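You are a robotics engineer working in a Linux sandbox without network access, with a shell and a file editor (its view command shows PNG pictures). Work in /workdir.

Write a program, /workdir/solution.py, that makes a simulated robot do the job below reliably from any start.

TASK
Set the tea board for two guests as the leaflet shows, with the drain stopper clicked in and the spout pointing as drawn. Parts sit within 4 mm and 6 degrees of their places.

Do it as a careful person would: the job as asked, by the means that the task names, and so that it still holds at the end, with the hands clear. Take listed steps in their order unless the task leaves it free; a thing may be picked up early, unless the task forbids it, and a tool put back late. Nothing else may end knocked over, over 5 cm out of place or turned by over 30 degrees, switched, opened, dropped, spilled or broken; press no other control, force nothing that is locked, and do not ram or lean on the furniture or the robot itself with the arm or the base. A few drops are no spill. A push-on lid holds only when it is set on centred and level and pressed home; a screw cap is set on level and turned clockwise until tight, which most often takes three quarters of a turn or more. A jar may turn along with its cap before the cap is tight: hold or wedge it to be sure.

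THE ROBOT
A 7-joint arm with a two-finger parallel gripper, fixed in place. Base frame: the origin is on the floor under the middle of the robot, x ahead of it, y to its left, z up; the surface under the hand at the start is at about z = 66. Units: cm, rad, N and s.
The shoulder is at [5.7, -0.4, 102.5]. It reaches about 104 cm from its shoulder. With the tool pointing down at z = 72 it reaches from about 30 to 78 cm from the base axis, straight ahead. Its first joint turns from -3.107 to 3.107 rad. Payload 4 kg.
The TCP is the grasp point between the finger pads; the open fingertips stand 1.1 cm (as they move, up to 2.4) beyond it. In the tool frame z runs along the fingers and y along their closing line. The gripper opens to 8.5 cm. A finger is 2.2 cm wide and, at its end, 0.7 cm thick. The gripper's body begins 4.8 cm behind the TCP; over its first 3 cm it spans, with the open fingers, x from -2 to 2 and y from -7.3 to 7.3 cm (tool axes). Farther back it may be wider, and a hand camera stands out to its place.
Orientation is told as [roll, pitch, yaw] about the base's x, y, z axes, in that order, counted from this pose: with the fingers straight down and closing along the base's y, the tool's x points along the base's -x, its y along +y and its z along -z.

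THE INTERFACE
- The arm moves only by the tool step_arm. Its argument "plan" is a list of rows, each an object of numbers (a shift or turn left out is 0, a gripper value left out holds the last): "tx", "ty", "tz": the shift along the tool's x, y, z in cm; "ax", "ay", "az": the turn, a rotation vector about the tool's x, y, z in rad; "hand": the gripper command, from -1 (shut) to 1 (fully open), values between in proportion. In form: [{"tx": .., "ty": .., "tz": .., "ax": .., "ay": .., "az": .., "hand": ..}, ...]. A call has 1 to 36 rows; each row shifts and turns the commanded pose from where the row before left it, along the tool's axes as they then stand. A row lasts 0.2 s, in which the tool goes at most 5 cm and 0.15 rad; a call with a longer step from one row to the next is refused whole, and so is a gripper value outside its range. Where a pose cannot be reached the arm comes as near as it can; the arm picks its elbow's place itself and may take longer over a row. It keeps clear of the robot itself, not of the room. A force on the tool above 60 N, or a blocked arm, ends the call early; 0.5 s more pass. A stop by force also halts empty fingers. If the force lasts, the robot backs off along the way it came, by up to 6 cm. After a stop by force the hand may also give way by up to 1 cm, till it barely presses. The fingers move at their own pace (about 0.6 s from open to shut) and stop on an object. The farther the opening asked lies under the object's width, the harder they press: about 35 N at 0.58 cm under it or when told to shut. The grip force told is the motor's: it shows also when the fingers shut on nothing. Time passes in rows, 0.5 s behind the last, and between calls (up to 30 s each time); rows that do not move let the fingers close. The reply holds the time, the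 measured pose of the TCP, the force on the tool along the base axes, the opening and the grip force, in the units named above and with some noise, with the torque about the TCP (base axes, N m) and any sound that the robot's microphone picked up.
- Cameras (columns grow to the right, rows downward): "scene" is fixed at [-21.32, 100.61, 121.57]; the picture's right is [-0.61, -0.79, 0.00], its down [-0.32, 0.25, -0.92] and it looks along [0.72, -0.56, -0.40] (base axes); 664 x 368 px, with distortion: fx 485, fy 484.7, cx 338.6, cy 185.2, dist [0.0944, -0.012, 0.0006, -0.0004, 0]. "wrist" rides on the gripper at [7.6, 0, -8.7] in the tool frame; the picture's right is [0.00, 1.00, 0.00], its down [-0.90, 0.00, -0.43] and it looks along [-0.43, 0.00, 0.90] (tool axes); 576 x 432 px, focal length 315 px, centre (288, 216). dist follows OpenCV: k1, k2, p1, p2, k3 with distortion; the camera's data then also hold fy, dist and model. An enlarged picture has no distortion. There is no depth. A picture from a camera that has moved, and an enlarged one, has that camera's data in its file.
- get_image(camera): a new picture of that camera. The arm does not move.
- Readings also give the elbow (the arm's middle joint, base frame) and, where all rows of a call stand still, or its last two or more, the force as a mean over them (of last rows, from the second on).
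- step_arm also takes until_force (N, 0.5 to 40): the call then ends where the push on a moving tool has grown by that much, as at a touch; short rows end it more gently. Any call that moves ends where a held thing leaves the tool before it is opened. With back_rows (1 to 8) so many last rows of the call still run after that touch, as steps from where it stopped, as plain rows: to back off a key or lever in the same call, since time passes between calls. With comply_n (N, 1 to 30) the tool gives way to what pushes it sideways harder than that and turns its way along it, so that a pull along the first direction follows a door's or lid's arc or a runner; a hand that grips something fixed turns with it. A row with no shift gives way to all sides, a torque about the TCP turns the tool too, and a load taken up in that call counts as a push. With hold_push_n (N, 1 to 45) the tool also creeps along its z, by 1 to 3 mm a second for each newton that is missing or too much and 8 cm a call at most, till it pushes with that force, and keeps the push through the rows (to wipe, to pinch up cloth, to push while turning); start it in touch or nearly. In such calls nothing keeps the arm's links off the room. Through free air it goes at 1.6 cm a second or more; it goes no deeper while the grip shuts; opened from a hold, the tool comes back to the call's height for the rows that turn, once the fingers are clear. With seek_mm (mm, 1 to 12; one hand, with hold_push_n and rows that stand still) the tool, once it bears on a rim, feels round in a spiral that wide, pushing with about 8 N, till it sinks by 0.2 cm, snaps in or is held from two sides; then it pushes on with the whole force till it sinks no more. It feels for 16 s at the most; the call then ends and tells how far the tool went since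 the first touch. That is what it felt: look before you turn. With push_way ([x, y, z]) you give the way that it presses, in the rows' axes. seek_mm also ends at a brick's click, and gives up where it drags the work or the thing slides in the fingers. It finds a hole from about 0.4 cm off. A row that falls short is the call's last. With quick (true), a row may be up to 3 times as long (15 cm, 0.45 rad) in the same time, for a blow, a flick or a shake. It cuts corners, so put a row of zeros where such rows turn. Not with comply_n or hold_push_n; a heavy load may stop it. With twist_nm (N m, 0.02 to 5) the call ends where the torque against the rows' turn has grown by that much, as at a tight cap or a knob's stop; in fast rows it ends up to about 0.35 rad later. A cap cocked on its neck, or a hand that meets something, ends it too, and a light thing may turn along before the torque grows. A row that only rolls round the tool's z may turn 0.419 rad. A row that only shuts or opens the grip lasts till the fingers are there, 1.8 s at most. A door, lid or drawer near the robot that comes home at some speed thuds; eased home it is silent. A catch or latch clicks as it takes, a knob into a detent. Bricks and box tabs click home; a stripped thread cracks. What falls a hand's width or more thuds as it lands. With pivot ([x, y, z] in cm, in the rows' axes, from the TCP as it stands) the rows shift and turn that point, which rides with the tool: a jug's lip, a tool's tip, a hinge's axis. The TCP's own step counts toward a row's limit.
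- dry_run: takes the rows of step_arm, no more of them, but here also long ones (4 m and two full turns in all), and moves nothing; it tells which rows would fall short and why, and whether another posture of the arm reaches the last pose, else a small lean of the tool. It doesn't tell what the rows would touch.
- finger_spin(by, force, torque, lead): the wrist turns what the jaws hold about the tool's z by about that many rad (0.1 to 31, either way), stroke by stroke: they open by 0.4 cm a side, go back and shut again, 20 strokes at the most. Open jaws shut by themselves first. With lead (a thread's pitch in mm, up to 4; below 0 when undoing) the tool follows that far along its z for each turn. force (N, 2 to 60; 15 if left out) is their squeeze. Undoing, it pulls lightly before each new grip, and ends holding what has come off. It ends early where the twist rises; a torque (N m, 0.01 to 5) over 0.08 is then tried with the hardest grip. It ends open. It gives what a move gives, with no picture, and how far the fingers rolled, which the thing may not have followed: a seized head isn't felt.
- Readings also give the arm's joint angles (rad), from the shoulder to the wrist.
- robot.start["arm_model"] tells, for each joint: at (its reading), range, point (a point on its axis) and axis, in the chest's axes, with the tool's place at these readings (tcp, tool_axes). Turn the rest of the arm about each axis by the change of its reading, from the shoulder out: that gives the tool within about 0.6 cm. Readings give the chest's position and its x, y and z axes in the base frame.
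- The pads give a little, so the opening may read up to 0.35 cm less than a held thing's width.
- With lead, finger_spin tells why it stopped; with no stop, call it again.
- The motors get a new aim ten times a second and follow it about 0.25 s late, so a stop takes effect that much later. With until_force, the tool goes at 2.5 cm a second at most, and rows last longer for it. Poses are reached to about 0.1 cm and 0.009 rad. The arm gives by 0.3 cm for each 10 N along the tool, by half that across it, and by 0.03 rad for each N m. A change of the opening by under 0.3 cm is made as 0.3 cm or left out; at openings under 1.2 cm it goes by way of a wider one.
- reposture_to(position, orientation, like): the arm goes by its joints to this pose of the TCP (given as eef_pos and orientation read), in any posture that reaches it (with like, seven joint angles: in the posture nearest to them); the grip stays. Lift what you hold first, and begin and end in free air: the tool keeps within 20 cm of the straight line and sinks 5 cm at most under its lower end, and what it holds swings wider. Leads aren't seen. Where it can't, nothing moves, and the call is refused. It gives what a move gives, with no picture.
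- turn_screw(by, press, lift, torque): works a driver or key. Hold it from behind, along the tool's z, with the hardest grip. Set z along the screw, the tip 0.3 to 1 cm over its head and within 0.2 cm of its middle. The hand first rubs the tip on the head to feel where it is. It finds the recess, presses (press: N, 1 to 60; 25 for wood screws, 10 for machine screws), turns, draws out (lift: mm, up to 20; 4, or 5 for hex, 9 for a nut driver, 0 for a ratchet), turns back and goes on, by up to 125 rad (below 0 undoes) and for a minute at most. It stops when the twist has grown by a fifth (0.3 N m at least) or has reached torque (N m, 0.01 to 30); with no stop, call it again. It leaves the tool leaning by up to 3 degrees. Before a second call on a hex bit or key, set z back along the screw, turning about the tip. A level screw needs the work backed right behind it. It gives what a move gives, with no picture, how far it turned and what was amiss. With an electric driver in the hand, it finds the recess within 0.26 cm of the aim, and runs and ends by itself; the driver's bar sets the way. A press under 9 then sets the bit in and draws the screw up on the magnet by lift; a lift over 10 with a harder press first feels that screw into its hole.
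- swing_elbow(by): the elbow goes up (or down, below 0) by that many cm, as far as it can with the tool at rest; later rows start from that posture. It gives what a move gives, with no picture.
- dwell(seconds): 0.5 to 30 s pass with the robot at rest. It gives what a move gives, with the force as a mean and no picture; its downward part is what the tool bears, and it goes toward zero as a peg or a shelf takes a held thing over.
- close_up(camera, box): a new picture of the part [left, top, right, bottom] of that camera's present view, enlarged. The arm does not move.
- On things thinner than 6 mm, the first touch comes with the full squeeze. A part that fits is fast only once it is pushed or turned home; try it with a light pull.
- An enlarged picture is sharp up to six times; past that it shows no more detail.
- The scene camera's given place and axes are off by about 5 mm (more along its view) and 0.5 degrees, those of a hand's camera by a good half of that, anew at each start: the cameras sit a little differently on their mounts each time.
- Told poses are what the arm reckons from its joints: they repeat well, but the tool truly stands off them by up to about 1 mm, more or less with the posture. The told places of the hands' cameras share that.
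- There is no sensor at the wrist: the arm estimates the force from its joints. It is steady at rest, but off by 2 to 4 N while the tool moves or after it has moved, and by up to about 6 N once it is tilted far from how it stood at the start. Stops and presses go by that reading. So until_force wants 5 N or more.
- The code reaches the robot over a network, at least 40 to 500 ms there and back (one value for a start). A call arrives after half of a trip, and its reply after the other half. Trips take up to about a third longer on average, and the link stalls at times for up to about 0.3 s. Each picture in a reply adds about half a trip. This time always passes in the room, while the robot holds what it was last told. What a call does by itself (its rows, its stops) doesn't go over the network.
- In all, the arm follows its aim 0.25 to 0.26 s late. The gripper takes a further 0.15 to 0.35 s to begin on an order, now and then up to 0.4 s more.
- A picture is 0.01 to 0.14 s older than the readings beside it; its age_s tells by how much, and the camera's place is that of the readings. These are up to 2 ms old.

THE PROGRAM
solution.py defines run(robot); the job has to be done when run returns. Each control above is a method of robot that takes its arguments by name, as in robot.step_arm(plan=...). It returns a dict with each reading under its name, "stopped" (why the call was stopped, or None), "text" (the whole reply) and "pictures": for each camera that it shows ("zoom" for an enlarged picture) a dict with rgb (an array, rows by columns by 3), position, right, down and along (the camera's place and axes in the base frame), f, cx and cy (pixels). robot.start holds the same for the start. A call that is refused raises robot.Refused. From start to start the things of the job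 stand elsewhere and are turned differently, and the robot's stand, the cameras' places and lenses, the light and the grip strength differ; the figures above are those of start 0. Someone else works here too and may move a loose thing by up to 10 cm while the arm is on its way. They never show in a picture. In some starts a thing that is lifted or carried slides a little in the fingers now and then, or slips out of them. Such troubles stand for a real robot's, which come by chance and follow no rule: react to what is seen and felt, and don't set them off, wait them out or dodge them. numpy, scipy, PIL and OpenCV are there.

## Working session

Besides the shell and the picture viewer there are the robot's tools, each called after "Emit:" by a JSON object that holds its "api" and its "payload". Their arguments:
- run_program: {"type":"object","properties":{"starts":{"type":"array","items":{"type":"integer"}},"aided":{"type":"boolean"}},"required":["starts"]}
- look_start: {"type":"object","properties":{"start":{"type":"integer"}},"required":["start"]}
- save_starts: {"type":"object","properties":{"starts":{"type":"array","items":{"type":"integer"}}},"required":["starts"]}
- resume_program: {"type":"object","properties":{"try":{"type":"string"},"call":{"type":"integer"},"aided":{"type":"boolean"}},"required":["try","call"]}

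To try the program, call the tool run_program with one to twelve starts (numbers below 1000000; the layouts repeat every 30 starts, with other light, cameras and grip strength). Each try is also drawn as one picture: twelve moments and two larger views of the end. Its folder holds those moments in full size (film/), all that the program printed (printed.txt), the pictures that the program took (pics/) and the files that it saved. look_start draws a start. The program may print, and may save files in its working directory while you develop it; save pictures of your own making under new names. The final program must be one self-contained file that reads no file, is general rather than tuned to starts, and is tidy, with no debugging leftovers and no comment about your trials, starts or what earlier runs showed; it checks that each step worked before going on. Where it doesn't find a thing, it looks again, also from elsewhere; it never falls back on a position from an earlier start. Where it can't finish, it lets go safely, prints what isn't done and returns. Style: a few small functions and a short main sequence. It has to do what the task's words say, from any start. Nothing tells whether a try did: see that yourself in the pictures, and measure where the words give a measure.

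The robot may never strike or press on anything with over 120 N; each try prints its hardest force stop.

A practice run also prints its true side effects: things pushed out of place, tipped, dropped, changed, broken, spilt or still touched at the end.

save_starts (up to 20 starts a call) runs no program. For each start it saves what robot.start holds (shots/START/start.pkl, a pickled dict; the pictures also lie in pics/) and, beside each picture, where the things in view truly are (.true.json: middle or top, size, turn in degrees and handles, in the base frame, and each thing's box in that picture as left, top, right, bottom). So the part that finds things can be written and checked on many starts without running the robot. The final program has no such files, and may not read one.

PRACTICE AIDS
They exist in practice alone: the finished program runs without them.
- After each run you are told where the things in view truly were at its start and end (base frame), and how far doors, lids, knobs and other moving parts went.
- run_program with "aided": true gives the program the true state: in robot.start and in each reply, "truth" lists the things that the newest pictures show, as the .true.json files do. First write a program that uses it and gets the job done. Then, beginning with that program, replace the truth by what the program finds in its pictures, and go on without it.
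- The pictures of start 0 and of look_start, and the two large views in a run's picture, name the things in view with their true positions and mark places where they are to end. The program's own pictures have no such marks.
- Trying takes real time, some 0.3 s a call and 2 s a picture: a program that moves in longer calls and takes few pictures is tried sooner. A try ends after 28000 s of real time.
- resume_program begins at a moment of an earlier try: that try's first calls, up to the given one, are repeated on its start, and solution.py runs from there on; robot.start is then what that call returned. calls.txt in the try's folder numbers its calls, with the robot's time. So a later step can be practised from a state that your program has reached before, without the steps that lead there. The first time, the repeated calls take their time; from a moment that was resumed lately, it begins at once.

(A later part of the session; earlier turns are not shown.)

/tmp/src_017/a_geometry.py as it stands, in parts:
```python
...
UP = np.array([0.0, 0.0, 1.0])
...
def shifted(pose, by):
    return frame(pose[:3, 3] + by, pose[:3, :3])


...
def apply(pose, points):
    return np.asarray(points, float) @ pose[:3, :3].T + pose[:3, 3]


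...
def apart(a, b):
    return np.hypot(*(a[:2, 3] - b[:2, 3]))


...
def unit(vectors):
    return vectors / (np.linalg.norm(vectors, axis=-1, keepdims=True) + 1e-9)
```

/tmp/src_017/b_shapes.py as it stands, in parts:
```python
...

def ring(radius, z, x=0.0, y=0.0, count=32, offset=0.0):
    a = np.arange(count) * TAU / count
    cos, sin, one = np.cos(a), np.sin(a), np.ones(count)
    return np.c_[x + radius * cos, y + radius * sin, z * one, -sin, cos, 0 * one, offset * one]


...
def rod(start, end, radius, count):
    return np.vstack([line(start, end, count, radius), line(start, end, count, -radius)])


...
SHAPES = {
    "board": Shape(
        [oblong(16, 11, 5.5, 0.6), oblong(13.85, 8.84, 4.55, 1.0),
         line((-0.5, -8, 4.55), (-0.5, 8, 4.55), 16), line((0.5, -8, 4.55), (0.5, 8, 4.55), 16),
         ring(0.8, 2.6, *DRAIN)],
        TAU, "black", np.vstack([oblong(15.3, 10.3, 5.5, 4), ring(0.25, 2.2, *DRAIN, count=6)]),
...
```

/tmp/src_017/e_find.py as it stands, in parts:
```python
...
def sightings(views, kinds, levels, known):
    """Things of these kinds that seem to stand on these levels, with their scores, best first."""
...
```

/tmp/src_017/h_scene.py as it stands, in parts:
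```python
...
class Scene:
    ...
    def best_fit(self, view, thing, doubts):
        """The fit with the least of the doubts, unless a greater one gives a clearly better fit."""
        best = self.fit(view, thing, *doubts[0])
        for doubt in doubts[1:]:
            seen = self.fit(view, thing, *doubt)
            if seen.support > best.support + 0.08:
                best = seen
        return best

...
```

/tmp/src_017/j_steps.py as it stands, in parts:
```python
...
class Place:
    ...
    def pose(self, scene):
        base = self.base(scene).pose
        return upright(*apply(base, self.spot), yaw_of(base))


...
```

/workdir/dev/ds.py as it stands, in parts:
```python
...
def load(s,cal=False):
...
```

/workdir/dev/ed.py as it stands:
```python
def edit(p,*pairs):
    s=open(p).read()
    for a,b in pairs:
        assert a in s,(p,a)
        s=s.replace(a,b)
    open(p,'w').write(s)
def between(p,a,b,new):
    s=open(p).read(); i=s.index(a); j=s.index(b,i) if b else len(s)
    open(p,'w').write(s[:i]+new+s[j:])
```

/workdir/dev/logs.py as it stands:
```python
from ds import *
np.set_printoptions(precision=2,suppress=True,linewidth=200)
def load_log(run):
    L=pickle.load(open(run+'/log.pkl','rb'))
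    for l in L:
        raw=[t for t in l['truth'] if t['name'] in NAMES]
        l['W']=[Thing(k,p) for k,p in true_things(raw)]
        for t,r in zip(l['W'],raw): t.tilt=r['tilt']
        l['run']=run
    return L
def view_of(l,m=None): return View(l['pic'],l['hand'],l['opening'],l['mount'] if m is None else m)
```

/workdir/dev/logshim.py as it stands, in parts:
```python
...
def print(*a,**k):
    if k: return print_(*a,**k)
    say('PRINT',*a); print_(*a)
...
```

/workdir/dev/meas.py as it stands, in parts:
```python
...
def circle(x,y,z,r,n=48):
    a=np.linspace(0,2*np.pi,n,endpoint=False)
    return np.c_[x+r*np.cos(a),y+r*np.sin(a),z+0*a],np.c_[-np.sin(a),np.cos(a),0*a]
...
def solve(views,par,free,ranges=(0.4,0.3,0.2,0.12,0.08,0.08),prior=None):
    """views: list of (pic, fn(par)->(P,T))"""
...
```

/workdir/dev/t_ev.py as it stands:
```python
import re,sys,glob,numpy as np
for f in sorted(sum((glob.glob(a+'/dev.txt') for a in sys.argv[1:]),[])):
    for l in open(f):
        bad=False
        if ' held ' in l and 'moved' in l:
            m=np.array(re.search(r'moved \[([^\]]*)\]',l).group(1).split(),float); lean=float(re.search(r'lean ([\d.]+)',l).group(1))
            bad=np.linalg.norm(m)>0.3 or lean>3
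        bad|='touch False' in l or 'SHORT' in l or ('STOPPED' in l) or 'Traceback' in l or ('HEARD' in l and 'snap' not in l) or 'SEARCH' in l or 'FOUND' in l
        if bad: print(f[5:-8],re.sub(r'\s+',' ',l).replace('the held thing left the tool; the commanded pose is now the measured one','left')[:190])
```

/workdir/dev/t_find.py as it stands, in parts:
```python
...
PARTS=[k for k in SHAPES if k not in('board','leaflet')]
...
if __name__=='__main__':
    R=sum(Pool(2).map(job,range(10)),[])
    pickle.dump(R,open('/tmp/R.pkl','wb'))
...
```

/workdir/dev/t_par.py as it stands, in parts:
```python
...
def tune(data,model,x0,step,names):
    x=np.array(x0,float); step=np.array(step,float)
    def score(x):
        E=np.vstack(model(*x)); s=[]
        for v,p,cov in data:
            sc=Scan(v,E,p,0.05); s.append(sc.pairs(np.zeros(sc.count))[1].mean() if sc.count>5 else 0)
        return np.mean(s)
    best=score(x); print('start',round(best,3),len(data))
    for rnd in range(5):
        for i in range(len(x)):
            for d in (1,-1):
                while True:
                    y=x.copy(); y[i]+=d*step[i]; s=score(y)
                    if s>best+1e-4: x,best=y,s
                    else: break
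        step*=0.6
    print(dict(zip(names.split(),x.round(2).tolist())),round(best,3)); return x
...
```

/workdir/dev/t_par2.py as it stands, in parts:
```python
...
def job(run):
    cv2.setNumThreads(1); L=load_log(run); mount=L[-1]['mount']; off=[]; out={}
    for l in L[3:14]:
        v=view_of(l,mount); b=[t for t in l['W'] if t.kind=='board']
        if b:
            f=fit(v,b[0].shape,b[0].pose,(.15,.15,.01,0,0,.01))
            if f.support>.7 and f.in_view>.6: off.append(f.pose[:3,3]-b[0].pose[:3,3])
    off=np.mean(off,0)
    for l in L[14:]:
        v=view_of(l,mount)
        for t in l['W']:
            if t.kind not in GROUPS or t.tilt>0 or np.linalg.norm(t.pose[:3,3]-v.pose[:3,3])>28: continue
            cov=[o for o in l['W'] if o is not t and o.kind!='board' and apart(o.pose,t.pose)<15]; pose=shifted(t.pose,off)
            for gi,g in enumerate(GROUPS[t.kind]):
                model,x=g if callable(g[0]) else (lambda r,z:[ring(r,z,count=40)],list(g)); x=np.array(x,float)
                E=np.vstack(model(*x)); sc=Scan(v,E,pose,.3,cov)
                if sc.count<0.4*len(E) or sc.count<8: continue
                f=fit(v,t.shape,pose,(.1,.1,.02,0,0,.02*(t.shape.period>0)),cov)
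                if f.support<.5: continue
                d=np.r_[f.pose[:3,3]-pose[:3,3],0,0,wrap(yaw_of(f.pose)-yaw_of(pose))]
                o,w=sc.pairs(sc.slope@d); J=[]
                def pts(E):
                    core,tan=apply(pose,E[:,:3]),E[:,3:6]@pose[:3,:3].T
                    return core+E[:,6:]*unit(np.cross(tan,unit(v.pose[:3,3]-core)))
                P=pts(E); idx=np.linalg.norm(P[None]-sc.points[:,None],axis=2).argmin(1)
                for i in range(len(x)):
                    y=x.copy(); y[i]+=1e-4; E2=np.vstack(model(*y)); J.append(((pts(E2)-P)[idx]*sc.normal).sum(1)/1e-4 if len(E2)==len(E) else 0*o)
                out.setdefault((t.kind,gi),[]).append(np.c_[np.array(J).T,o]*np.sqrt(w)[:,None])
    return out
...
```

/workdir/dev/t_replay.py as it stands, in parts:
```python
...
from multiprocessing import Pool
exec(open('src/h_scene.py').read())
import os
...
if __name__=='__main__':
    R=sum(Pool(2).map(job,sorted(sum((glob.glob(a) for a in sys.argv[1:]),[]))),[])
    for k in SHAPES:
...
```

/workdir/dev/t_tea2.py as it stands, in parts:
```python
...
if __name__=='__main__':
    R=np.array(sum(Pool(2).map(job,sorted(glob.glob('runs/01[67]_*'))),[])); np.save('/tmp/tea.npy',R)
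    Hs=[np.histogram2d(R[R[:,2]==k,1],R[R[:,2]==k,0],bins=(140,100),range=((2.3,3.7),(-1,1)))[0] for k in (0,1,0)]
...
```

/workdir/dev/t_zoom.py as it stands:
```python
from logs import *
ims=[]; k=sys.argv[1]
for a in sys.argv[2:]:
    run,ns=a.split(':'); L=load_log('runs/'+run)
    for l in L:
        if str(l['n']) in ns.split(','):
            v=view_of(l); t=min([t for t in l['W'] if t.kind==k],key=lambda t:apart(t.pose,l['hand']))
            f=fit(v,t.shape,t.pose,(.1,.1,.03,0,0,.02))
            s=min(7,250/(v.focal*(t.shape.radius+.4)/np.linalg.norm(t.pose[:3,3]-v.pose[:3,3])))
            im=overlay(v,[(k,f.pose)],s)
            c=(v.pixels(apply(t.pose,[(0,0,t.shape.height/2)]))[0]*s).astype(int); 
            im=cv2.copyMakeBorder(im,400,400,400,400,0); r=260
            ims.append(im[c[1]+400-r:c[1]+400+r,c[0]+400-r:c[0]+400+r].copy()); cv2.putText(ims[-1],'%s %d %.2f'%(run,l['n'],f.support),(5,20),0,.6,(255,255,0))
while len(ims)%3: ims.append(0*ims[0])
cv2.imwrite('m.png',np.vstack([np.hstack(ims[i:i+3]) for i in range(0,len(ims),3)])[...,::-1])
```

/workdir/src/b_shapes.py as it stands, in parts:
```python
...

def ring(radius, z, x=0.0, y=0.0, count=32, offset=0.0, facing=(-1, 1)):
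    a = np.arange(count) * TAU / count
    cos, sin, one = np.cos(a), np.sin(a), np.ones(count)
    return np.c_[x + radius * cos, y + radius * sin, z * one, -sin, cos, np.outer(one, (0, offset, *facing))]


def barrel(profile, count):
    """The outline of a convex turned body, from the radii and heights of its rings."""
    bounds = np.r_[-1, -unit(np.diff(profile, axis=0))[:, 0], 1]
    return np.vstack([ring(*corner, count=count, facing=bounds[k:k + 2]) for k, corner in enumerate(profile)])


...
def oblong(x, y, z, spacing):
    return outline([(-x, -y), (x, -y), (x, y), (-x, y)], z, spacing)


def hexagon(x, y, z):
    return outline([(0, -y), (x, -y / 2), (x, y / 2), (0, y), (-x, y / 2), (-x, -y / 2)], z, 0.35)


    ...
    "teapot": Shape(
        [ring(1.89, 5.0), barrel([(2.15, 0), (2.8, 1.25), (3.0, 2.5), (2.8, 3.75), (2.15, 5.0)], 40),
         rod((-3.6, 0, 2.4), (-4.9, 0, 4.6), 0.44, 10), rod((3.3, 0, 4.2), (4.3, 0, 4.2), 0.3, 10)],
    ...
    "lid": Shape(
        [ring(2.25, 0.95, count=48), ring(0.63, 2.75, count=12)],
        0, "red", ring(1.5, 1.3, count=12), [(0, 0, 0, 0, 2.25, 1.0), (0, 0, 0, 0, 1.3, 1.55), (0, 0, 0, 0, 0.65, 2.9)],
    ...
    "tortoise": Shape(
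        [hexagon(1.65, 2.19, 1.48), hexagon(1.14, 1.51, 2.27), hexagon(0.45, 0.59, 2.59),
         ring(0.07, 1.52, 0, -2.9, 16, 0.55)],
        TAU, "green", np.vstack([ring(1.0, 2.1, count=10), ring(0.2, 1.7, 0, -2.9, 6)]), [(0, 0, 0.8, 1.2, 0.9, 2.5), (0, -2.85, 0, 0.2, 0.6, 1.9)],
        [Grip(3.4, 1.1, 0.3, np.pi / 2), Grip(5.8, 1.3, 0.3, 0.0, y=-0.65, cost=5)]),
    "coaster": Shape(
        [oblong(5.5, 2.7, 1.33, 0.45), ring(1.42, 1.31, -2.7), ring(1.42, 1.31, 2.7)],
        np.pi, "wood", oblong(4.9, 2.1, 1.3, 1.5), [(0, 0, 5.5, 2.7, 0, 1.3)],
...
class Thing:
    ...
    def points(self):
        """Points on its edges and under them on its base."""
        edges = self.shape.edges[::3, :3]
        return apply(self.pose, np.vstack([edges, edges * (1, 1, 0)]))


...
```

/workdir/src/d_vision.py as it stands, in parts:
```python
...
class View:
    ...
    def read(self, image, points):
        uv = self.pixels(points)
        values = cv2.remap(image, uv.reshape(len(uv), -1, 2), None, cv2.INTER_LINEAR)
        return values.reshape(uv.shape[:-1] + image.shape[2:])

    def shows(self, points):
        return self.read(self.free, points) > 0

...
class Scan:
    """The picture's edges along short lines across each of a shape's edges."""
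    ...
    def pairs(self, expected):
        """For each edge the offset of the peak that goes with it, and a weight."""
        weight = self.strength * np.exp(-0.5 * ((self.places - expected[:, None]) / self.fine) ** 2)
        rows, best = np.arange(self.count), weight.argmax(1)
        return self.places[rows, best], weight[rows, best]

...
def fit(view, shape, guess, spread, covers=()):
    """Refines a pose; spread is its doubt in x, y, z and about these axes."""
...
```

View /workdir/m.png

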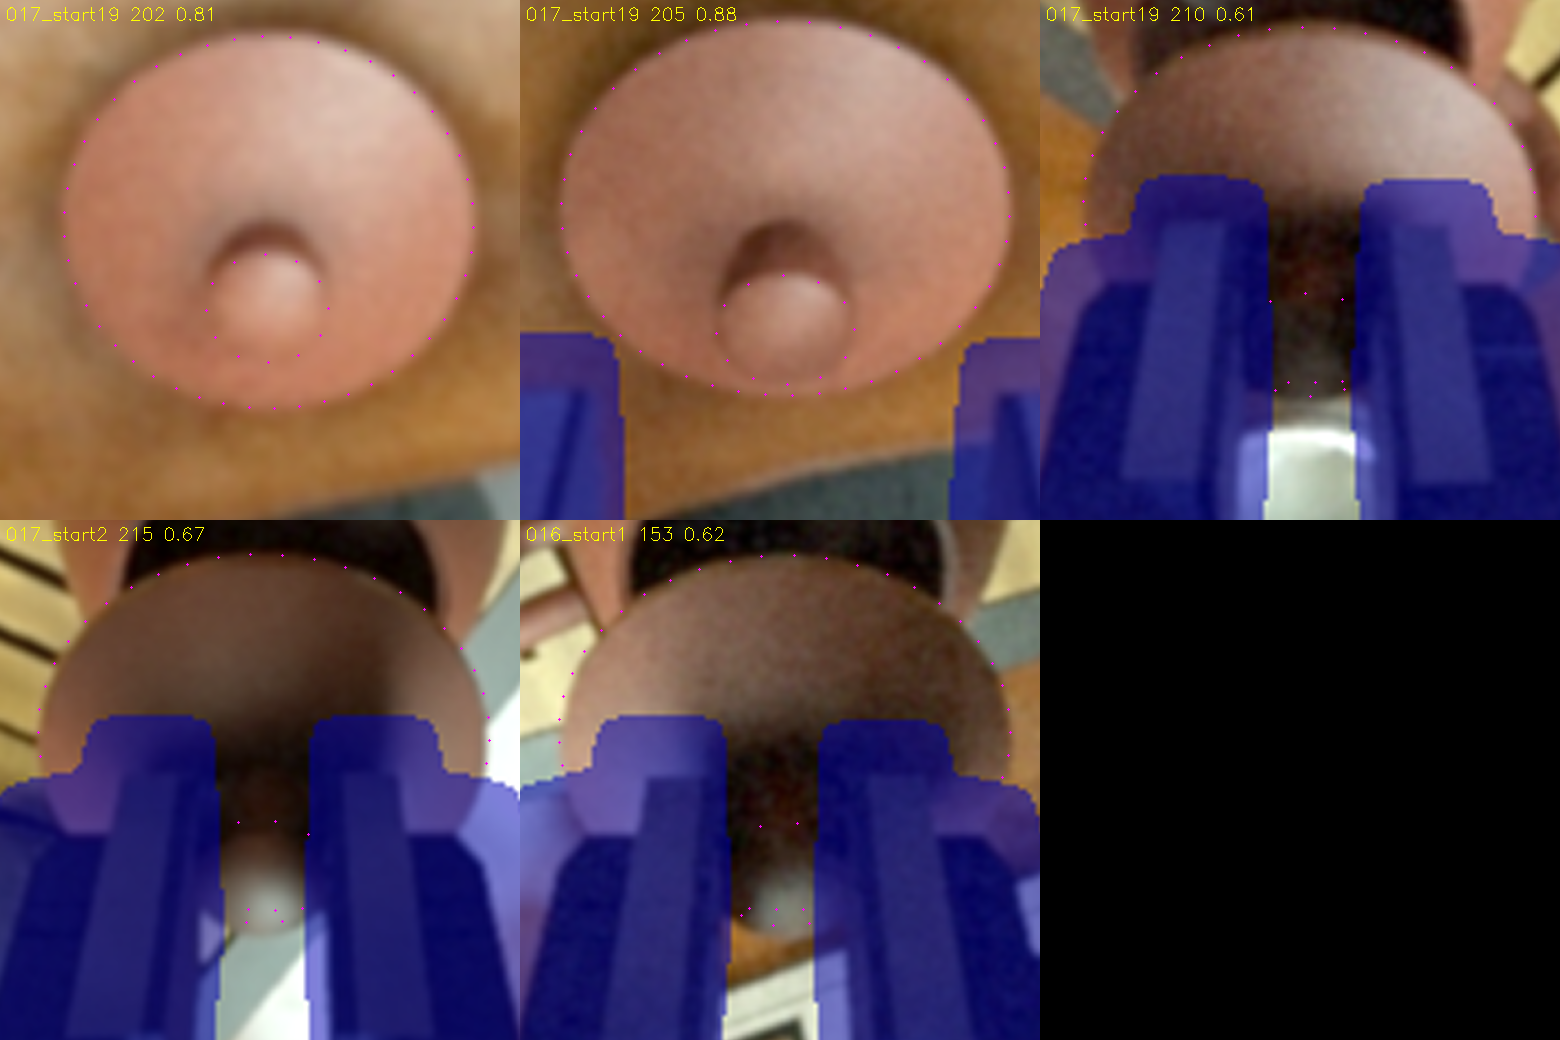

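```bash
cd /workdir; python dev/t_ev.py 'runs/01[5-7]_*' | grep " held " | grep -v teapot | cut -c1-175
```

```text
015_start0  164 #65 held grate ok ['0.86/0.7', '0.90/0.7', '0.89/0.7'] moved [ 0.06 -0.18 -0.3 ] lean 0.5 err [-0.03 0.03 0.24] yaw 0.2 true tilt 0 w 1.39 
015_start6  268 #150 held pitcher ok ['0.59/0.6', '0.84/0.7', '0.83/0.7'] moved [ 0.09 0.04 -0.54] lean 1.1 err [-0.09 -0.01 0.19] yaw -0.0 true tilt 0 w 5.32 
015_start9  290 #153 held lid ok ['0.64/0.6', '0.72/0.6', '0.83/0.6'] moved [-0.05 0.02 0.29] lean 6.7 err [-0.13 -0.07 0.24] yaw 0.0 true tilt 0 w 1.25 
016_start1  149 #65 held grate ok ['0.76/0.6', '0.93/0.6', '0.79/0.6'] moved [-0.03 -0.3 -0.34] lean 0.4 err [ 0.13 -0.09 0.16] yaw 0.3 true tilt 0 w 1.37 
016_start1  305 #153 held lid ok ['0.61/0.6', '0.70/0.6', '0.82/0.6'] moved [0.16 0.08 0.23] lean 7.0 err [ 0.22 -0.03 0.27] yaw -0.0 true tilt 1 w 1.28 
016_start10  201 #98 held grate ok ['0.17/0.6', '0.92/0.6', '0.48/0.6'] moved [ 0.08 -0.09 -0.6 ] lean 0.9 err [ 0.09 -0. 0.21] yaw -0.4 true tilt 1 w 1.36 
016_start10  297 #152 held pitcher ok ['0.51/0.6', '0.87/0.7', '0.87/0.7'] moved [ 0.13 -0.04 -0.61] lean 0.7 err [0.16 0.06 0.12] yaw 0.0 true tilt 0 w 5.36 
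016_start10  387 #206 held coaster ok ['0.47/0.9', '0.85/0.9', '0.89/0.9'] moved [ 0.11 -0.1 -0.26] lean 4.5 err [ 0.08 -0.1 0.44] yaw 0.1 true tilt 4 w 5.4 
016_start10  471 #262 held wide cup ok ['0.34/0.7', '0.73/0.7', '0.76/0.7'] moved [-0.04 0.24 0.23] lean 4.4 err [0.1 0.13 0.42] yaw 0.0 true tilt 5 w 4.72 
016_start11  150 #65 held grate ok ['0.44/0.7', '0.93/0.6', '0.93/0.6'] moved [ 0.02 0.03 -0.51] lean 0.4 err [-0.01 0.06 0.11] yaw -0.4 true tilt 0 w 1.4 
016_start11  333 #169 held lid ok ['0.68/0.5', '0.70/0.6', '0.76/0.6'] moved [ 0.05 -0.06 0.16] lean 5.8 err [ 0.12 -0.12 0.2 ] yaw -0.0 true tilt 1 w 1.24 
016_start5  384 #225 held wide cup ok ['0.44/0.7', '0.86/0.7', '0.66/0.7'] moved [-0.12 0.22 0.13] lean 3.8 err [-0.06 0.09 0.18] yaw 0.0 true tilt 5 w 4.72 
017_start19  436 #210 held lid ok ['0.71/0.6', '0.79/0.6', '0.82/0.5'] moved [-0.14 -0.08 0.24] lean 10.6 err [ 0.03 -0.1 0.29] yaw -0.0 true tilt 0 w 1.28 
017_start19  438 #212 held lid ok ['0.55/0.5', '0.73/0.6', '0.81/0.6'] moved [ 0.09 -0.08 -0.2 ] lean 5.7 err [0.16 0.07 0.67] yaw -0.0 true tilt 10 w 1.28 
017_start2  383 #215 held lid ok ['0.61/0.6', '0.69/0.6', '0.77/0.6'] moved [ 0.02 -0.13 -0.01] lean 6.6 err [ 0.08 -0.16 0.04] yaw 0.0 true tilt 0 w 1.28 
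```

```bash
cd /workdir; export OMP_NUM_THREADS=1; cat > dev/t_opt.py <<'E'
# least-squares bundle: shape parameters + per-view x,y,z (z tied to truth), alternating
from logs import *
k=sys.argv[1]
MODELS={'lid':(lambda r1,z1,r2,z2,kr,kz,ko:[barrel([(r1,z1),(r2,z2)],48),ring(kr,kz,count=12,offset=ko)],[2.27,.7,2.2,1.0,.4,2.6,.25]),
'lid1':(lambda r1,z1,kr,kz,ko:[ring(r1,z1,count=48),ring(kr,kz,count=12,offset=ko)],[2.27,.8,.4,2.6,.25]),
'teapot':(lambda mr,mz,r0,r1,r2,r3,r4:[ring(mr,mz),barrel([(r0,0),(r1,1.25),(r2,2.5),(r3,3.75),(r4,mz)],40),rod((-3.6, 0, 2.4), (-4.9, 0, 4.6), 0.44, 10), rod((3.3, 0, 4.2), (4.3, 0, 4.2), 0.3, 10)],[1.89,5,2.15,2.8,3,2.8,2.15])}
model,x=MODELS[k]; x=np.array(x,float); k=k.rstrip('1'); D=[]
for run in sorted(glob.glob('runs/01[67]_*')):
    for l in load_log(run)[14:]:
        for t in l['W']:
            if t.kind==k and t.tilt<=1 and np.linalg.norm(t.pose[:3,3]-l['hand'][:3,3])<14 and l['n']<330 and l['tag'] in('line_up','pick_up') and (l['held']==k or not l['held']) and apart(t.pose,l['hand'])<3:
                D.append((view_of(l),shifted(t.pose,UP*.04),l['held']==k))
print(len(D)); sh=SHAPES[k]; old=sh.edges
def report():
    F=[fit(v,sh,p,(.1,.1,.05,.005,.005,.02*(sh.period>0))) for v,p,h in D]; S=np.array([f.support for f in F]); H=np.array([d[2] for d in D])
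    print(x,'held %.2f %.2f standing %.2f %.2f'%(S[H].mean(),S[H].min(),S[~H].mean(),S[~H].min()),'dz',np.mean([f.pose[2,3]-d[1][2,3] for f,d in zip(F,D)])); return F
report()
for it in range(7):
    E=np.vstack(model(*x)); sh.edges=E; F=report(); A=np.zeros((len(x),len(x))); b=np.zeros(len(x))
    for f,(v,p,h) in zip(F,D):
        sc=Scan(v,E,f.pose,.1); o,w=sc.pairs(np.zeros(sc.count))
        def pts(E):
            core,tan=apply(f.pose,E[:,:3]),E[:,3:6]@f.pose[:3,:3].T
            return core+E[:,6:7]*unit(np.cross(tan,unit(v.pose[:3,3]-core)))
        P=pts(E); idx=np.linalg.norm(P[None]-sc.points[:,None],axis=2).argmin(1); J=[]
        for i in range(len(x)):
            y=x.copy(); y[i]+=1e-4; J.append(((pts(np.vstack(model(*y)))-P)[idx]*sc.normal).sum(1)/1e-4)
        M=np.c_[np.array(J).T,sc.slope[:,:3]]; N=(M.T*w)@M/.08**2; g=(M.T*w)@o/.08**2; n=len(x)
        pr=1/np.array([.1,.1,.04])**2; N[n:,n:]+=np.diag(pr); g[n:]-=pr*(f.pose[:3,3]-p[:3,3])
        K=N[:n,n:]@np.linalg.inv(N[n:,n:]); A+=N[:n,:n]-K@N[n:,:n]; b+=g[:n]-K@g[n:]
    x=x+np.linalg.solve(A+300*np.eye(len(x)),b)
E
python dev/t_opt.py lid; python dev/t_opt.py lid1; python dev/t_opt.py teapot
```

```text
32
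[2.27 0.7  2.2  1.   0.4  2.6  0.25] held 0.77 0.60 standing 0.89 0.83 dz 0.00026658548053992703
[2.27 0.7  2.2  1.   0.4  2.6  0.25] held 0.75 0.61 standing 0.84 0.76 dz 3.8945654809108277e-05
[2.25 0.79 2.23 0.96 0.41 2.67 0.22] held 0.78 0.65 standing 0.90 0.83 dz 0.0004723318665269538
[2.25 0.8  2.25 0.93 0.42 2.7  0.21] held 0.79 0.66 standing 0.91 0.86 dz -0.0004922238043163496
[2.24 0.79 2.25 0.93 0.42 2.71 0.2 ] held 0.80 0.68 standing 0.91 0.86 dz -0.00015821331159981966
[2.24 0.78 2.25 0.93 0.43 2.72 0.19] held 0.80 0.68 standing 0.91 0.86 dz 2.4344391068797933e-05
[2.24 0.78 2.25 0.93 0.43 2.72 0.18] held 0.81 0.68 standing 0.91 0.86 dz -1.7156651448413385e-05
[2.24 0.78 2.25 0.93 0.44 2.72 0.18] held 0.81 0.68 standing 0.91 0.86 dz -3.517007115805271e-05
32
[2.27 0.8  0.4  2.6  0.25] held 0.77 0.60 standing 0.89 0.83 dz 0.00026658548053992703
[2.27 0.8  0.4  2.6  0.25] held 0.76 0.61 standing 0.86 0.79 dz 0.008597340162285416
[2.27 0.85 0.4  2.66 0.23] held 0.77 0.66 standing 0.89 0.84 dz 0.002938134894432398
[2.27 0.87 0.41 2.69 0.22] held 0.78 0.65 standing 0.90 0.85 dz 0.0009957321890503579
[2.27 0.87 0.41 2.7  0.21] held 0.78 0.65 standing 0.90 0.85 dz 0.0003755754045418058
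[2.27 0.88 0.41 2.71 0.21] held 0.78 0.64 standing 0.90 0.85 dz 4.908258691926903e-05
[2.27 0.88 0.41 2.71 0.21] held 0.78 0.65 standing 0.90 0.85 dz 6.892839444105903e-06
[2.27 0.88 0.41 2.71 0.21] held 0.78 0.65 standing 0.90 0.85 dz -0.00022636278182464054
54
[1.89 5.   2.15 2.8  3.   2.8  2.15] held 0.72 0.44 standing 0.78 0.65 dz 0.020727514670368583
[1.89 5.   2.15 2.8  3.   2.8  2.15] held 0.72 0.44 standing 0.78 0.65 dz 0.020727514670368583
[1.89 5.04 2.15 2.8  3.   2.8  2.14] held 0.75 0.59 standing 0.80 0.66 dz 0.01023428763461051
[1.88 5.06 2.15 2.8  3.   2.81 2.13] held 0.76 0.60 standing 0.80 0.65 dz 0.009216201265651066
[1.88 5.08 2.15 2.8  2.99 2.81 2.13] held 0.77 0.62 standing 0.81 0.65 dz 0.007347108341272859
[1.88 5.1  2.15 2.81 2.99 2.81 2.12] held 0.78 0.64 standing 0.81 0.66 dz 0.004984390908344633
[1.87 5.11 2.15 2.81 2.99 2.81 2.12] held 0.78 0.65 standing 0.81 0.65 dz 0.002870687073047512
[1.87 5.11 2.15 2.81 2.99 2.81 2.12] held 0.78 0.66 standing 0.81 0.65 dz 0.0015634341504943345
```

```bash
cd /workdir; export OMP_NUM_THREADS=1; python - <<'E'
import sys; sys.path.insert(0,'dev')
from ed import edit
edit('src/b_shapes.py',("[ring(1.89, 5.0), barrel([(2.15, 0), (2.8, 1.25), (3.0, 2.5), (2.8, 3.75), (2.15, 5.0)], 40),","[ring(1.87, 5.1), barrel([(2.15, 0), (2.81, 1.25), (2.99, 2.5), (2.81, 3.75), (2.12, 5.1)], 40),"),
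("[ring(2.25, 0.95, count=48), ring(0.63, 2.75, count=12)],","[barrel([(2.24, 0.78), (2.25, 0.93)], 48), ring(0.44, 2.72, count=12, offset=0.18)],"))
edit('src/h_scene.py',("best.support + 0.08","best.support + 0.12"))
E
python dev/t_replay.py 'runs/017_*' 'runs/016_*'; python dev/t_zoom.py tortoise 017_start15:195,200 017_start16:111,114,119 017_start12:119
```

```text
  stopper pick  16 -0.02 -0.03  0.00 sd 0.04 0.04 0.00 sup 0.90 0.75 lean 0.0 |  stopper line   9 -0.04 -0.02  0.01 sd 0.07 0.06 0.11 sup 0.93 0.88 lean 1.4
    grate pick  31 -0.04  0.00  0.02 sd 0.05 0.05 0.03 sup 0.95 0.89 lean 0.0 |    grate line  30 -0.04 -0.02  0.07 sd 0.05 0.04 0.05 sup 0.89 0.77 lean 0.9
   teapot pick  25  0.01 -0.01  0.01 sd 0.05 0.05 0.02 sup 0.81 0.65 lean 0.0 |   teapot line  22  0.03 -0.01  0.05 sd 0.05 0.05 0.04 sup 0.80 0.75 lean 0.4
      lid pick  16 -0.04 -0.03  0.01 sd 0.05 0.04 0.01 sup 0.91 0.83 lean 0.0 |      lid line   9 -0.03 -0.00  0.03 sd 0.04 0.05 0.06 sup 0.81 0.70 lean 0.5
  pitcher pick  16 -0.04 -0.01  0.01 sd 0.06 0.05 0.01 sup 0.88 0.82 lean 0.0 |  pitcher line  16 -0.02  0.01  0.05 sd 0.07 0.04 0.06 sup 0.79 0.67 lean 0.8
    sieve pick  16 -0.02 -0.03  0.01 sd 0.05 0.05 0.01 sup 0.87 0.79 lean 0.0 |    sieve line   9 -0.05 -0.01  0.03 sd 0.06 0.03 0.03 sup 0.76 0.69 lean 0.4
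 tortoise pick  16 -0.07 -0.01  0.00 sd 0.06 0.05 0.00 sup 0.81 0.64 lean 0.0 | tortoise line  12 -0.08 -0.02 -0.00 sd 0.07 0.04 0.04 sup 0.70 0.45 lean 0.5
  coaster pick  33 -0.04 -0.02 -0.01 sd 0.05 0.06 0.02 sup 0.90 0.79 lean 0.0 |  coaster line  31 -0.04 -0.03  0.01 sd 0.12 0.05 0.06 sup 0.86 0.33 lean 0.7
 tall cup pick  29 -0.02 -0.02  0.00 sd 0.05 0.04 0.00 sup 0.89 0.74 lean 0.0 | tall cup line  24 -0.04 -0.01  0.01 sd 0.05 0.04 0.04 sup 0.86 0.77 lean 0.6
 wide cup pick  33 -0.02 -0.01  0.00 sd 0.05 0.04 0.01 sup 0.84 0.53 lean 0.0 | wide cup line  20 -0.03 -0.02  0.02 sd 0.05 0.04 0.04 sup 0.83 0.69 lean 0.5
```

View /workdir/m.png

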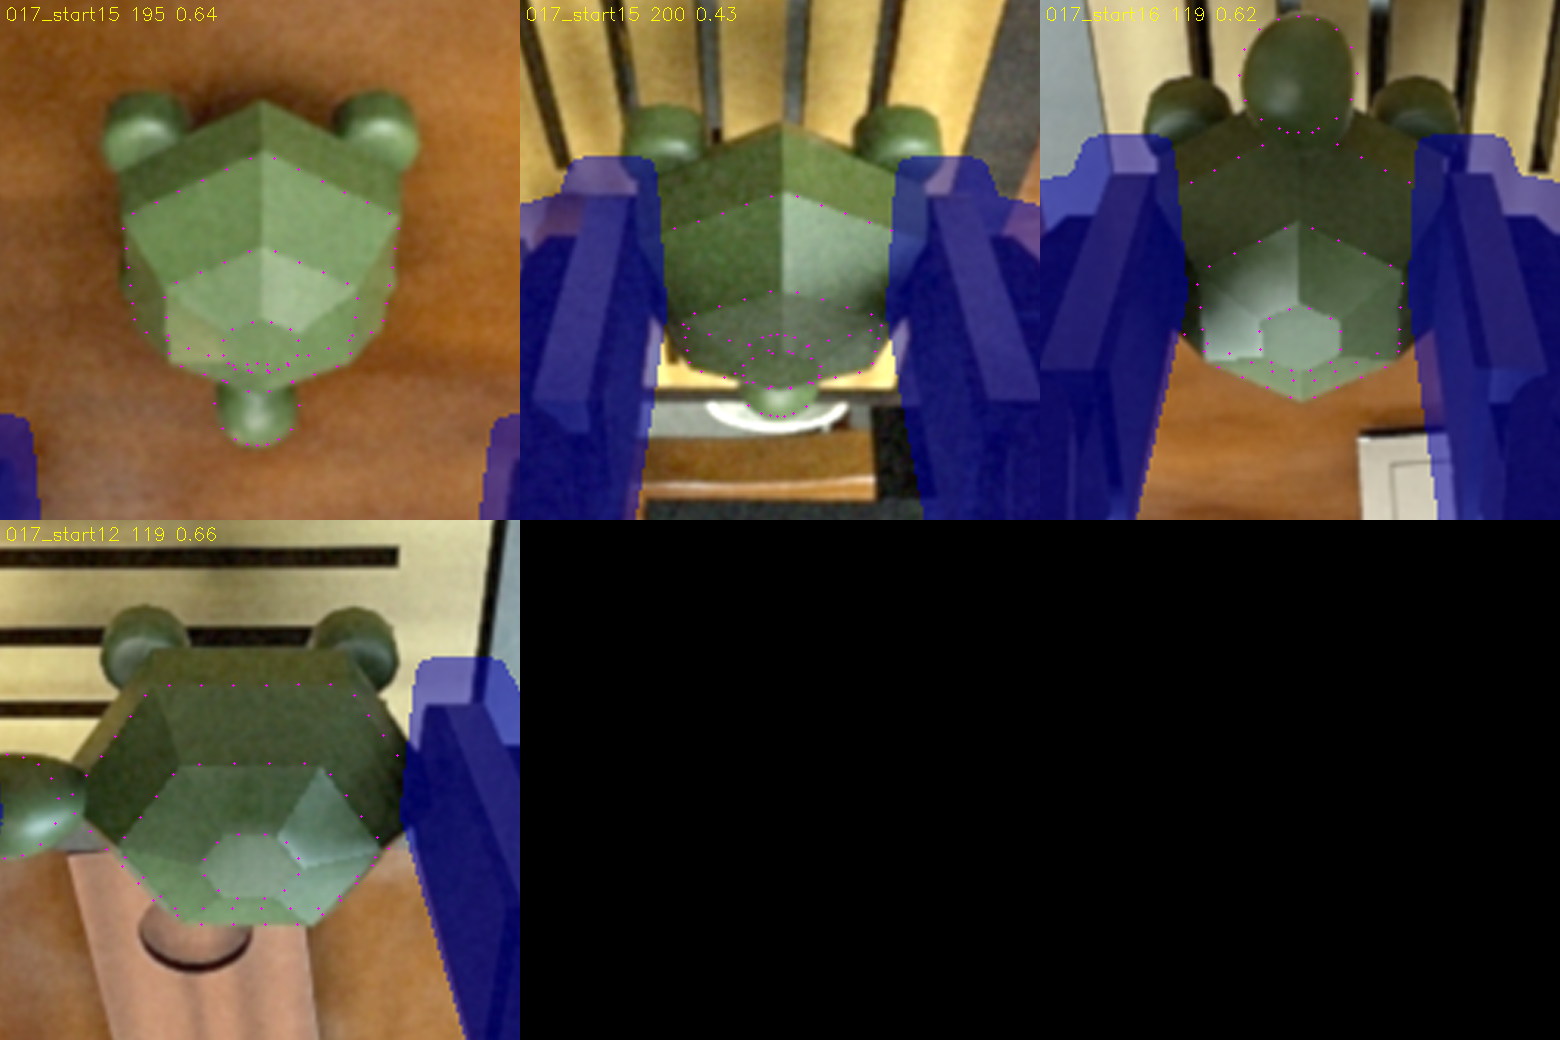

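```bash
cd /workdir; export OMP_NUM_THREADS=1; python - <<'E'
import sys; sys.path.insert(0,'dev')
from ed import edit
edit('src/b_shapes.py',("count=32, offset=0.0, facing=(-1, 1)):","count=32, offset=0.0):"),("(0, offset, *facing))]","(0, offset, -1, 1))]"),
("def barrel(profile, count):","def facing(edges, low, high):\n    return np.c_[edges[:, :7], np.tile((low, high), (len(edges), 1))]\n\n\ndef barrel(profile, count):"),
("ring(*corner, count=count, facing=bounds[k:k + 2])","facing(ring(*corner, count=count), *bounds[k:k + 2])"))
edit('dev/t_opt.py',("MODELS={","MODELS={'tortoise':(lambda a,b,c,d,e,f,g,h,i,j,k,l,y,z,o:[facing(hexagon(a,b,c),-1,.1),facing(hexagon(d,e,f),-1,.55),facing(hexagon(g,h,i),-1,.9),hexagon(j,k,l),ring(.07,z,0,y,16,o)],[1.75,2.35,.7,1.65,2.19,1.48,1.14,1.51,2.27,.45,.59,2.59,-2.9,1.52,.55]),\n"),
("J.append(((pts(np.vstack(model(*y)))-P)[idx]*sc.normal).sum(1)/1e-4)","E2=np.vstack(model(*y)); J.append(((pts(E2)-P)[idx]*sc.normal).sum(1)/1e-4 if len(E2)==len(E) else 0*o)"),("range(7)","range(10)"))
E
python dev/t_opt.py tortoise
```

```text
32
[ 1.75  2.35  0.7   1.65  2.19  1.48  1.14  1.51  2.27  0.45  0.59  2.59 -2.9   1.52  0.55] held 0.70 0.45 standing 0.81 0.66 dz -0.002246394130232421
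[ 1.75  2.35  0.7   1.65  2.19  1.48  1.14  1.51  2.27  0.45  0.59  2.59 -2.9   1.52  0.55] held 0.67 0.50 standing 0.78 0.70 dz -0.012198248870875616
[ 1.72  2.29  0.71  1.64  2.19  1.47  1.13  1.51  2.28  0.44  0.58  2.59 -2.89  1.53  0.54] held 0.76 0.52 standing 0.82 0.72 dz -0.0040385203156922955
[ 1.72  2.28  0.74  1.64  2.19  1.47  1.13  1.51  2.28  0.44  0.57  2.59 -2.89  1.53  0.53] held 0.77 0.51 standing 0.83 0.71 dz -0.0007535851763758039
[ 1.72  2.28  0.74  1.64  2.19  1.47  1.13  1.51  2.28  0.44  0.57  2.59 -2.89  1.53  0.53] held 0.77 0.49 standing 0.83 0.72 dz -0.0004103160741384393
[ 1.72  2.28  0.75  1.64  2.19  1.47  1.13  1.51  2.28  0.44  0.57  2.59 -2.9   1.52  0.53] held 0.78 0.50 standing 0.83 0.72 dz -0.0005326722186298483
[ 1.72  2.28  0.75  1.64  2.19  1.47  1.13  1.51  2.29  0.44  0.57  2.59 -2.91  1.52  0.53] held 0.78 0.49 standing 0.83 0.73 dz -0.0005244876736032467
[ 1.72  2.28  0.75  1.64  2.19  1.47  1.13  1.51  2.29  0.44  0.57  2.59 -2.91  1.51  0.53] held 0.78 0.49 standing 0.83 0.73 dz -0.0007181609247171039
[ 1.72  2.28  0.75  1.64  2.19  1.47  1.13  1.51  2.29  0.44  0.57  2.59 -2.92  1.51  0.52] held 0.78 0.49 standing 0.83 0.73 dz -0.0006371435639342948
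[ 1.72  2.29  0.75  1.64  2.19  1.47  1.13  1.51  2.28  0.44  0.57  2.59 -2.92  1.51  0.52] held 0.78 0.48 standing 0.83 0.74 dz -0.0007362596434754565
[ 1.72  2.29  0.75  1.64  2.19  1.47  1.13  1.51  2.28  0.44  0.57  2.59 -2.92  1.51  0.52] held 0.78 0.49 standing 0.83 0.74 dz -0.0007053285247207164
```

```bash
cd /workdir; export OMP_NUM_THREADS=1; python - <<'E'
import sys; sys.path.insert(0,'dev')
from ed import edit
edit('src/b_shapes.py',("""[hexagon(1.65, 2.19, 1.48), hexagon(1.14, 1.51, 2.27), hexagon(0.45, 0.59, 2.59),
         ring(0.07, 1.52, 0, -2.9, 16, 0.55)],""","""[facing(hexagon(1.72, 2.29, 0.75), -1, 0.1), facing(hexagon(1.64, 2.19, 1.47), -1, 0.55),
         hexagon(1.13, 1.51, 2.28), hexagon(0.44, 0.57, 2.59), ring(0.07, 1.51, 0, -2.92, 20, 0.52)],"""),
("""ring(0.2, 1.7, 0, -2.9, 6)]), [(0""","""ring(0.2, 1.7, 0, -2.9, 6)]),
        [(0"""))
edit('dev/t_opt.py',("MODELS={","MODELS={'coaster':(lambda a,b,c,x,r,z:[oblong(a,b,c,.45),ring(r,z,x),ring(r,z,-x)],[5.5,2.7,1.33,2.7,1.42,1.31]),\n"),("range(10)","range(5)"))
E
python dev/t_opt.py coaster; cat dev/t_find.py
```

```text
68
[5.5  2.7  1.33 2.7  1.42 1.31] held 0.85 0.27 standing 0.87 0.33 dz -0.028052765795685275
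[5.5  2.7  1.33 2.7  1.42 1.31] held 0.85 0.27 standing 0.87 0.33 dz -0.028052765795685275
[5.47 2.68 1.35 2.7  1.41 1.31] held 0.87 0.28 standing 0.88 0.34 dz -0.002216326913393541
[5.46 2.68 1.36 2.69 1.41 1.32] held 0.87 0.28 standing 0.88 0.34 dz -0.0004951738447450997
[5.46 2.68 1.36 2.69 1.41 1.32] held 0.87 0.27 standing 0.88 0.34 dz -0.00043996602571367053
[5.46 2.68 1.36 2.69 1.41 1.32] held 0.87 0.28 standing 0.88 0.34 dz 0.0001345981393198519
from ds import *
from multiprocessing import Pool
PARTS=[k for k in SHAPES if k not in('board','leaflet')]
def job(s):
    cv2.setNumThreads(1)
    V,tr=load(s,True); t0=time.time(); out=[]
    W=[Thing(k,p) for k,p in tr]; big=[t for t in W if t.kind in('board','leaflet')]
    views=[V[k] for k in 's1 s3 s4 s5 s6 s7 s8 c0 c1 c2'.split()]
    for kinds,cov in ((['board','leaflet'],[]),(PARTS,big)):
        for sc,t in sightings(views,kinds,66.,cov):
            m=min([w for w in W if w.kind==t.kind],key=lambda w:apart(w.pose,t.pose)); e=apart(m.pose,t.pose); dy=abs(wrap(yaw_of(t.pose)-yaw_of(m.pose),t.shape.period or 1e-6))
            tag='T' if e<(0.7 if t.kind!='leaflet' else 2) and dy<0.2 else 'flip' if e<0.7 and dy>2.9 else 'ov' if overlaps(t,W) else 'F'
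            out.append((s,t.kind,tag,round(float(sc),2),round(float(e),2),round(float(dy),2),W.index(m),min(W,key=lambda w:apart(w.pose,t.pose)).kind))
    print('time',round(time.time()-t0),len(out))
    for i,w in enumerate(W):
        if not any(o[2]=='T' and o[6]==i for o in out): out.append((s,w.kind,'MISS',0,0,0,i,''))
    return out
if __name__=='__main__':
    R=sum(Pool(2).map(job,range(10)),[])
    pickle.dump(R,open('/tmp/R.pkl','wb'))
    for k in SHAPES:
        T={}
        for r in R:
            if r[1]==k and r[2]=='T': T.setdefault((r[0],r[6]),r)
        print(k,'T',sorted(r[3] for r in T.values())[:6],'err',max(r[4] for r in T.values()),max(r[5] for r in T.values()),'miss',[r[0] for r in R if r[1]==k and r[2]=='MISS'])
        for tag in('flip','ov','F'):
            F=sorted([r for r in R if r[1]==k and r[2]==tag],key=lambda r:-r[3])[:4]
            if tag=='flip': F=sorted([(round(T[r[0],r[6]][3]-r[3],2),r[0]) for r in R if r[1]==k and r[2]==tag and (r[0],r[6]) in T])[:5]; 
            else: F=[(r[3],r[0],r[7]) for r in F]
            if F: print('     ',tag,F)
```

```bash
cd /workdir; export OMP_NUM_THREADS=1; python - <<'E'
import sys; sys.path.insert(0,'dev')
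from ed import edit
edit('src/b_shapes.py',("[oblong(5.5, 2.7, 1.33, 0.45), ring(1.42, 1.31, -2.7), ring(1.42, 1.31, 2.7)]","[oblong(5.46, 2.68, 1.36, 0.45), ring(1.41, 1.32, -2.7), ring(1.41, 1.32, 2.7)]"))
edit('dev/t_find.py',("from ds import *","from logs import *"),
("""    V,tr=load(s,True); t0=time.time(); out=[]
    W=[Thing(k,p) for k,p in tr]; big=[t for t in W if t.kind in('board','leaflet')]
    views=[V[k] for k in 's1 s3 s4 s5 s6 s7 s8 c0 c1 c2'.split()]
    for kinds,cov in ((['board','leaflet'],[]),(PARTS,big)):
        for sc,t in sightings(views,kinds,66.,cov):""","""    L=load_log(s); s=s[5:].replace('_start',':'); t0=time.time(); out=[]
    n0=[i for i,l in enumerate(L) if l['mount'][0,3]!=0][0]
    W=list({(t.kind,round(t.pose[0,3]),round(t.pose[1,3])):t for l in L[:n0] for t in l['W']}.values()); big=[t for t in W if t.kind in('board','leaflet')]
    far=[view_of(l) for l in L[:n0-11]]; near=[view_of(l,L[n0]['mount']) for l in L[n0-11:n0]]
    for views,kinds,cov in ((far,['board','leaflet'],[]),(near,PARTS,big)):
        for sc,t in sightings(views,kinds,[66.],cov):"""),("print('time',round(time.time()-t0),len(out))","pass"),
("range(10)),[])","sorted(sum((glob.glob(a) for a in sys.argv[1:]),[]))),[])"))
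E
time python dev/t_find.py 'runs/01[5-7]_*'
```

```text
board T [0.49, 0.62, 0.69, 0.71, 0.74, 0.74] err 0.63 0.01 miss ['016:3']
      flip [(0.05, '016:4'), (0.06, '016:4'), (0.06, '016:7'), (0.07, '017:19'), (0.08, '015:17')]
      ov [(0.69, '016:3', 'board'), (0.55, '016:3', 'board'), (0.49, '015:0', 'board'), (0.45, '015:0', 'board')]
      F [(0.27, '017:2', 'leaflet'), (0.26, '017:2', 'leaflet'), (0.23, '015:0', 'grate'), (0.23, '015:17', 'grate')]
leaflet T [0.48, 0.48, 0.5, 0.5, 0.51, 0.52] err 0.98 0.02 miss []
      flip [(0.17, '016:1'), (0.2, '015:17'), (0.21, '016:7'), (0.24, '017:19'), (0.28, '017:13')]
      ov [(0.39, '015:0', 'leaflet'), (0.39, '015:9', 'stopper'), (0.36, '017:12', 'leaflet'), (0.35, '016:7', 'leaflet')]
      F [(0.33, '016:10', 'leaflet'), (0.24, '017:2', 'leaflet'), (0.23, '015:17', 'leaflet'), (0.22, '015:0', 'leaflet')]
stopper T [0.88, 0.88, 0.89, 0.89, 0.89, 0.9] err 0.24 0.0 miss []
      ov [(0.46, '017:19', 'grate'), (0.43, '017:2', 'wide cup'), (0.38, '016:1', 'coaster'), (0.35, '016:11', 'wide cup')]
      F [(0.57, '015:17', 'tall cup'), (0.44, '017:2', 'leaflet'), (0.33, '017:2', 'grate'), (0.28, '017:15', 'leaflet')]
grate T [0.85, 0.86, 0.86, 0.87, 0.88, 0.88] err 0.23 0.01 miss []
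      ov [(0.6, '017:2', 'grate'), (0.57, '015:9', 'grate'), (0.55, '015:0', 'grate'), (0.55, '016:10', 'grate')]
      F [(0.15, '016:8', 'grate'), (0.14, '016:11', 'grate')]
teapot T [0.74, 0.75, 0.75, 0.77, 0.78, 0.78] err 0.24 0.03 miss []
      flip [(0.02, '015:17'), (0.04, '015:6'), (0.04, '017:14'), (0.06, '016:10'), (0.06, '016:8')]
      ov [(0.71, '017:12', 'teapot'), (0.43, '016:8', 'teapot'), (0.43, '016:8', 'teapot'), (0.36, '015:0', 'teapot')]
      F [(0.26, '015:9', 'grate'), (0.23, '015:9', 'grate'), (0.21, '017:16', 'pitcher'), (0.21, '017:16', 'leaflet')]
lid T [0.71, 0.74, 0.75, 0.75, 0.76, 0.77] err 0.26 0.0 miss []
      ov [(0.48, '016:8', 'teapot'), (0.48, '017:16', 'teapot'), (0.47, '015:0', 'teapot'), (0.46, '015:6', 'teapot')]
      F [(0.22, '017:15', 'tortoise'), (0.21, '016:5', 'grate'), (0.19, '016:3', 'grate'), (0.18, '016:5', 'grate')]
pitcher T [0.68, 0.77, 0.78, 0.79, 0.79, 0.82] err 0.21 0.0 miss []
      ov [(0.22, '017:12', 'pitcher'), (0.21, '015:0', 'pitcher'), (0.21, '016:8', 'pitcher'), (0.2, '017:13', 'pitcher')]
      F [(0.16, '016:1', 'sieve'), (0.16, '017:12', 'lid'), (0.13, '017:12', 'wide cup'), (0.12, '016:1', 'wide cup')]
sieve T [0.63, 0.66, 0.66, 0.66, 0.71, 0.71] err 0.2 0.0 miss []
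      ov [(0.5, '015:0', 'wide cup'), (0.46, '017:12', 'wide cup'), (0.45, '015:0', 'wide cup'), (0.45, '015:6', 'wide cup')]
      F [(0.18, '017:15', 'grate'), (0.17, '017:15', 'leaflet'), (0.17, '017:15', 'leaflet'), (0.16, '017:15', 'grate')]
tortoise T [0.72, 0.72, 0.73, 0.74, 0.74, 0.74] err 0.24 0.03 miss []
      flip [(0.16, '017:19'), (0.19, '016:3'), (0.21, '016:1'), (0.25, '016:4'), (0.25, '016:8')]
      ov [(0.45, '015:0', 'tortoise'), (0.45, '015:17', 'tortoise'), (0.45, '016:11', 'tortoise'), (0.43, '015:0', 'tortoise')]
      F [(0.21, '016:1', 'pitcher'), (0.19, '017:14', 'tall cup'), (0.18, '017:14', 'tall cup'), (0.18, '017:18', 'tall cup')]
coaster T [0.79, 0.8, 0.8, 0.8, 0.81, 0.81] err 0.22 0.01 miss []
      ov [(0.51, '017:16', 'coaster'), (0.5, '017:15', 'coaster'), (0.5, '017:16', 'coaster'), (0.47, '017:12', 'coaster')]
      F [(0.31, '016:5', 'coaster'), (0.29, '017:13', 'grate'), (0.28, '015:6', 'grate'), (0.26, '017:14', 'leaflet')]
tall cup T [0.76, 0.78, 0.81, 0.83, 0.84, 0.84] err 0.23 0.0 miss []
      ov [(0.44, '016:8', 'sieve'), (0.43, '015:17', 'sieve'), (0.41, '017:18', 'sieve'), (0.4, '016:10', 'sieve')]
      F [(0.32, '016:10', 'tortoise'), (0.31, '017:19', 'tortoise'), (0.27, '015:9', 'sieve'), (0.27, '016:5', 'sieve')]
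wide cup T [0.72, 0.73, 0.75, 0.77, 0.77, 0.78] err 0.22 0.0 miss []
      ov [(0.6, '016:8', 'sieve'), (0.6, '016:8', 'sieve'), (0.58, '015:0', 'sieve'), (0.58, '015:6', 'sieve')]
      F [(0.32, '017:19', 'sieve'), (0.28, '015:17', 'tall cup'), (0.27, '017:12', 'tall cup'), (0.24, '017:13', 'tall cup')]
real	7m57.531s
user	14m3.235s
sys	0m27.719s
```

```bash
cd /workdir; export OMP_NUM_THREADS=1; cat > dev/t_tea3.py <<'E'
# teapot views rectified on its xz-plane
from logs import *
ims=[]
for run in sorted(glob.glob('runs/01[67]_*')):
    for l in load_log(run)[14:]:
        for t in l['W']:
            if t.kind=='teapot' and t.tilt==0 and len(ims)<400:
                v=view_of(l); d=v.pose[:3,3]-apply(t.pose,[0,0,3]); side=abs(unit(d)@t.pose[:3,1])
                if np.linalg.norm(d)<26 and side>.45 and v.shows(apply(t.pose,[(5,0,3),(-5,0,4.5)])).all():
                    f=fit(v,t.shape,t.pose,(.1,.1,.03,0,0,.02))
                    X,Z=np.meshgrid(np.arange(-6,6,1/64),np.arange(6,-.25,-1/64))
                    im=v.read(v.rgb,apply(f.pose,np.dstack([X,0*X,Z]))); im=np.clip(255*(im/im.max())**.7,0,255).astype('uint8')
                    for x in range(-5,6):
                        for z in range(6): cv2.circle(im,((x+6)*64,(6-z)*64),2,(0,255,255),-1)
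                    for e in t.shape.edges:
                        if abs(e[6])>0.1: cv2.circle(im,(int((e[0]+6)*64),int((6-e[2])*64)),1,(255,0,255),-1)
                    ims.append((side/np.linalg.norm(d),im))
ims=[i for s,i in sorted(ims,key=lambda a:-a[0])[:6]]
cv2.imwrite('m.png',np.vstack([np.hstack(ims[i:i+2]) for i in range(0,6,2)])[...,::-1])
E
python dev/t_tea3.py
```

```text
(no output)
```

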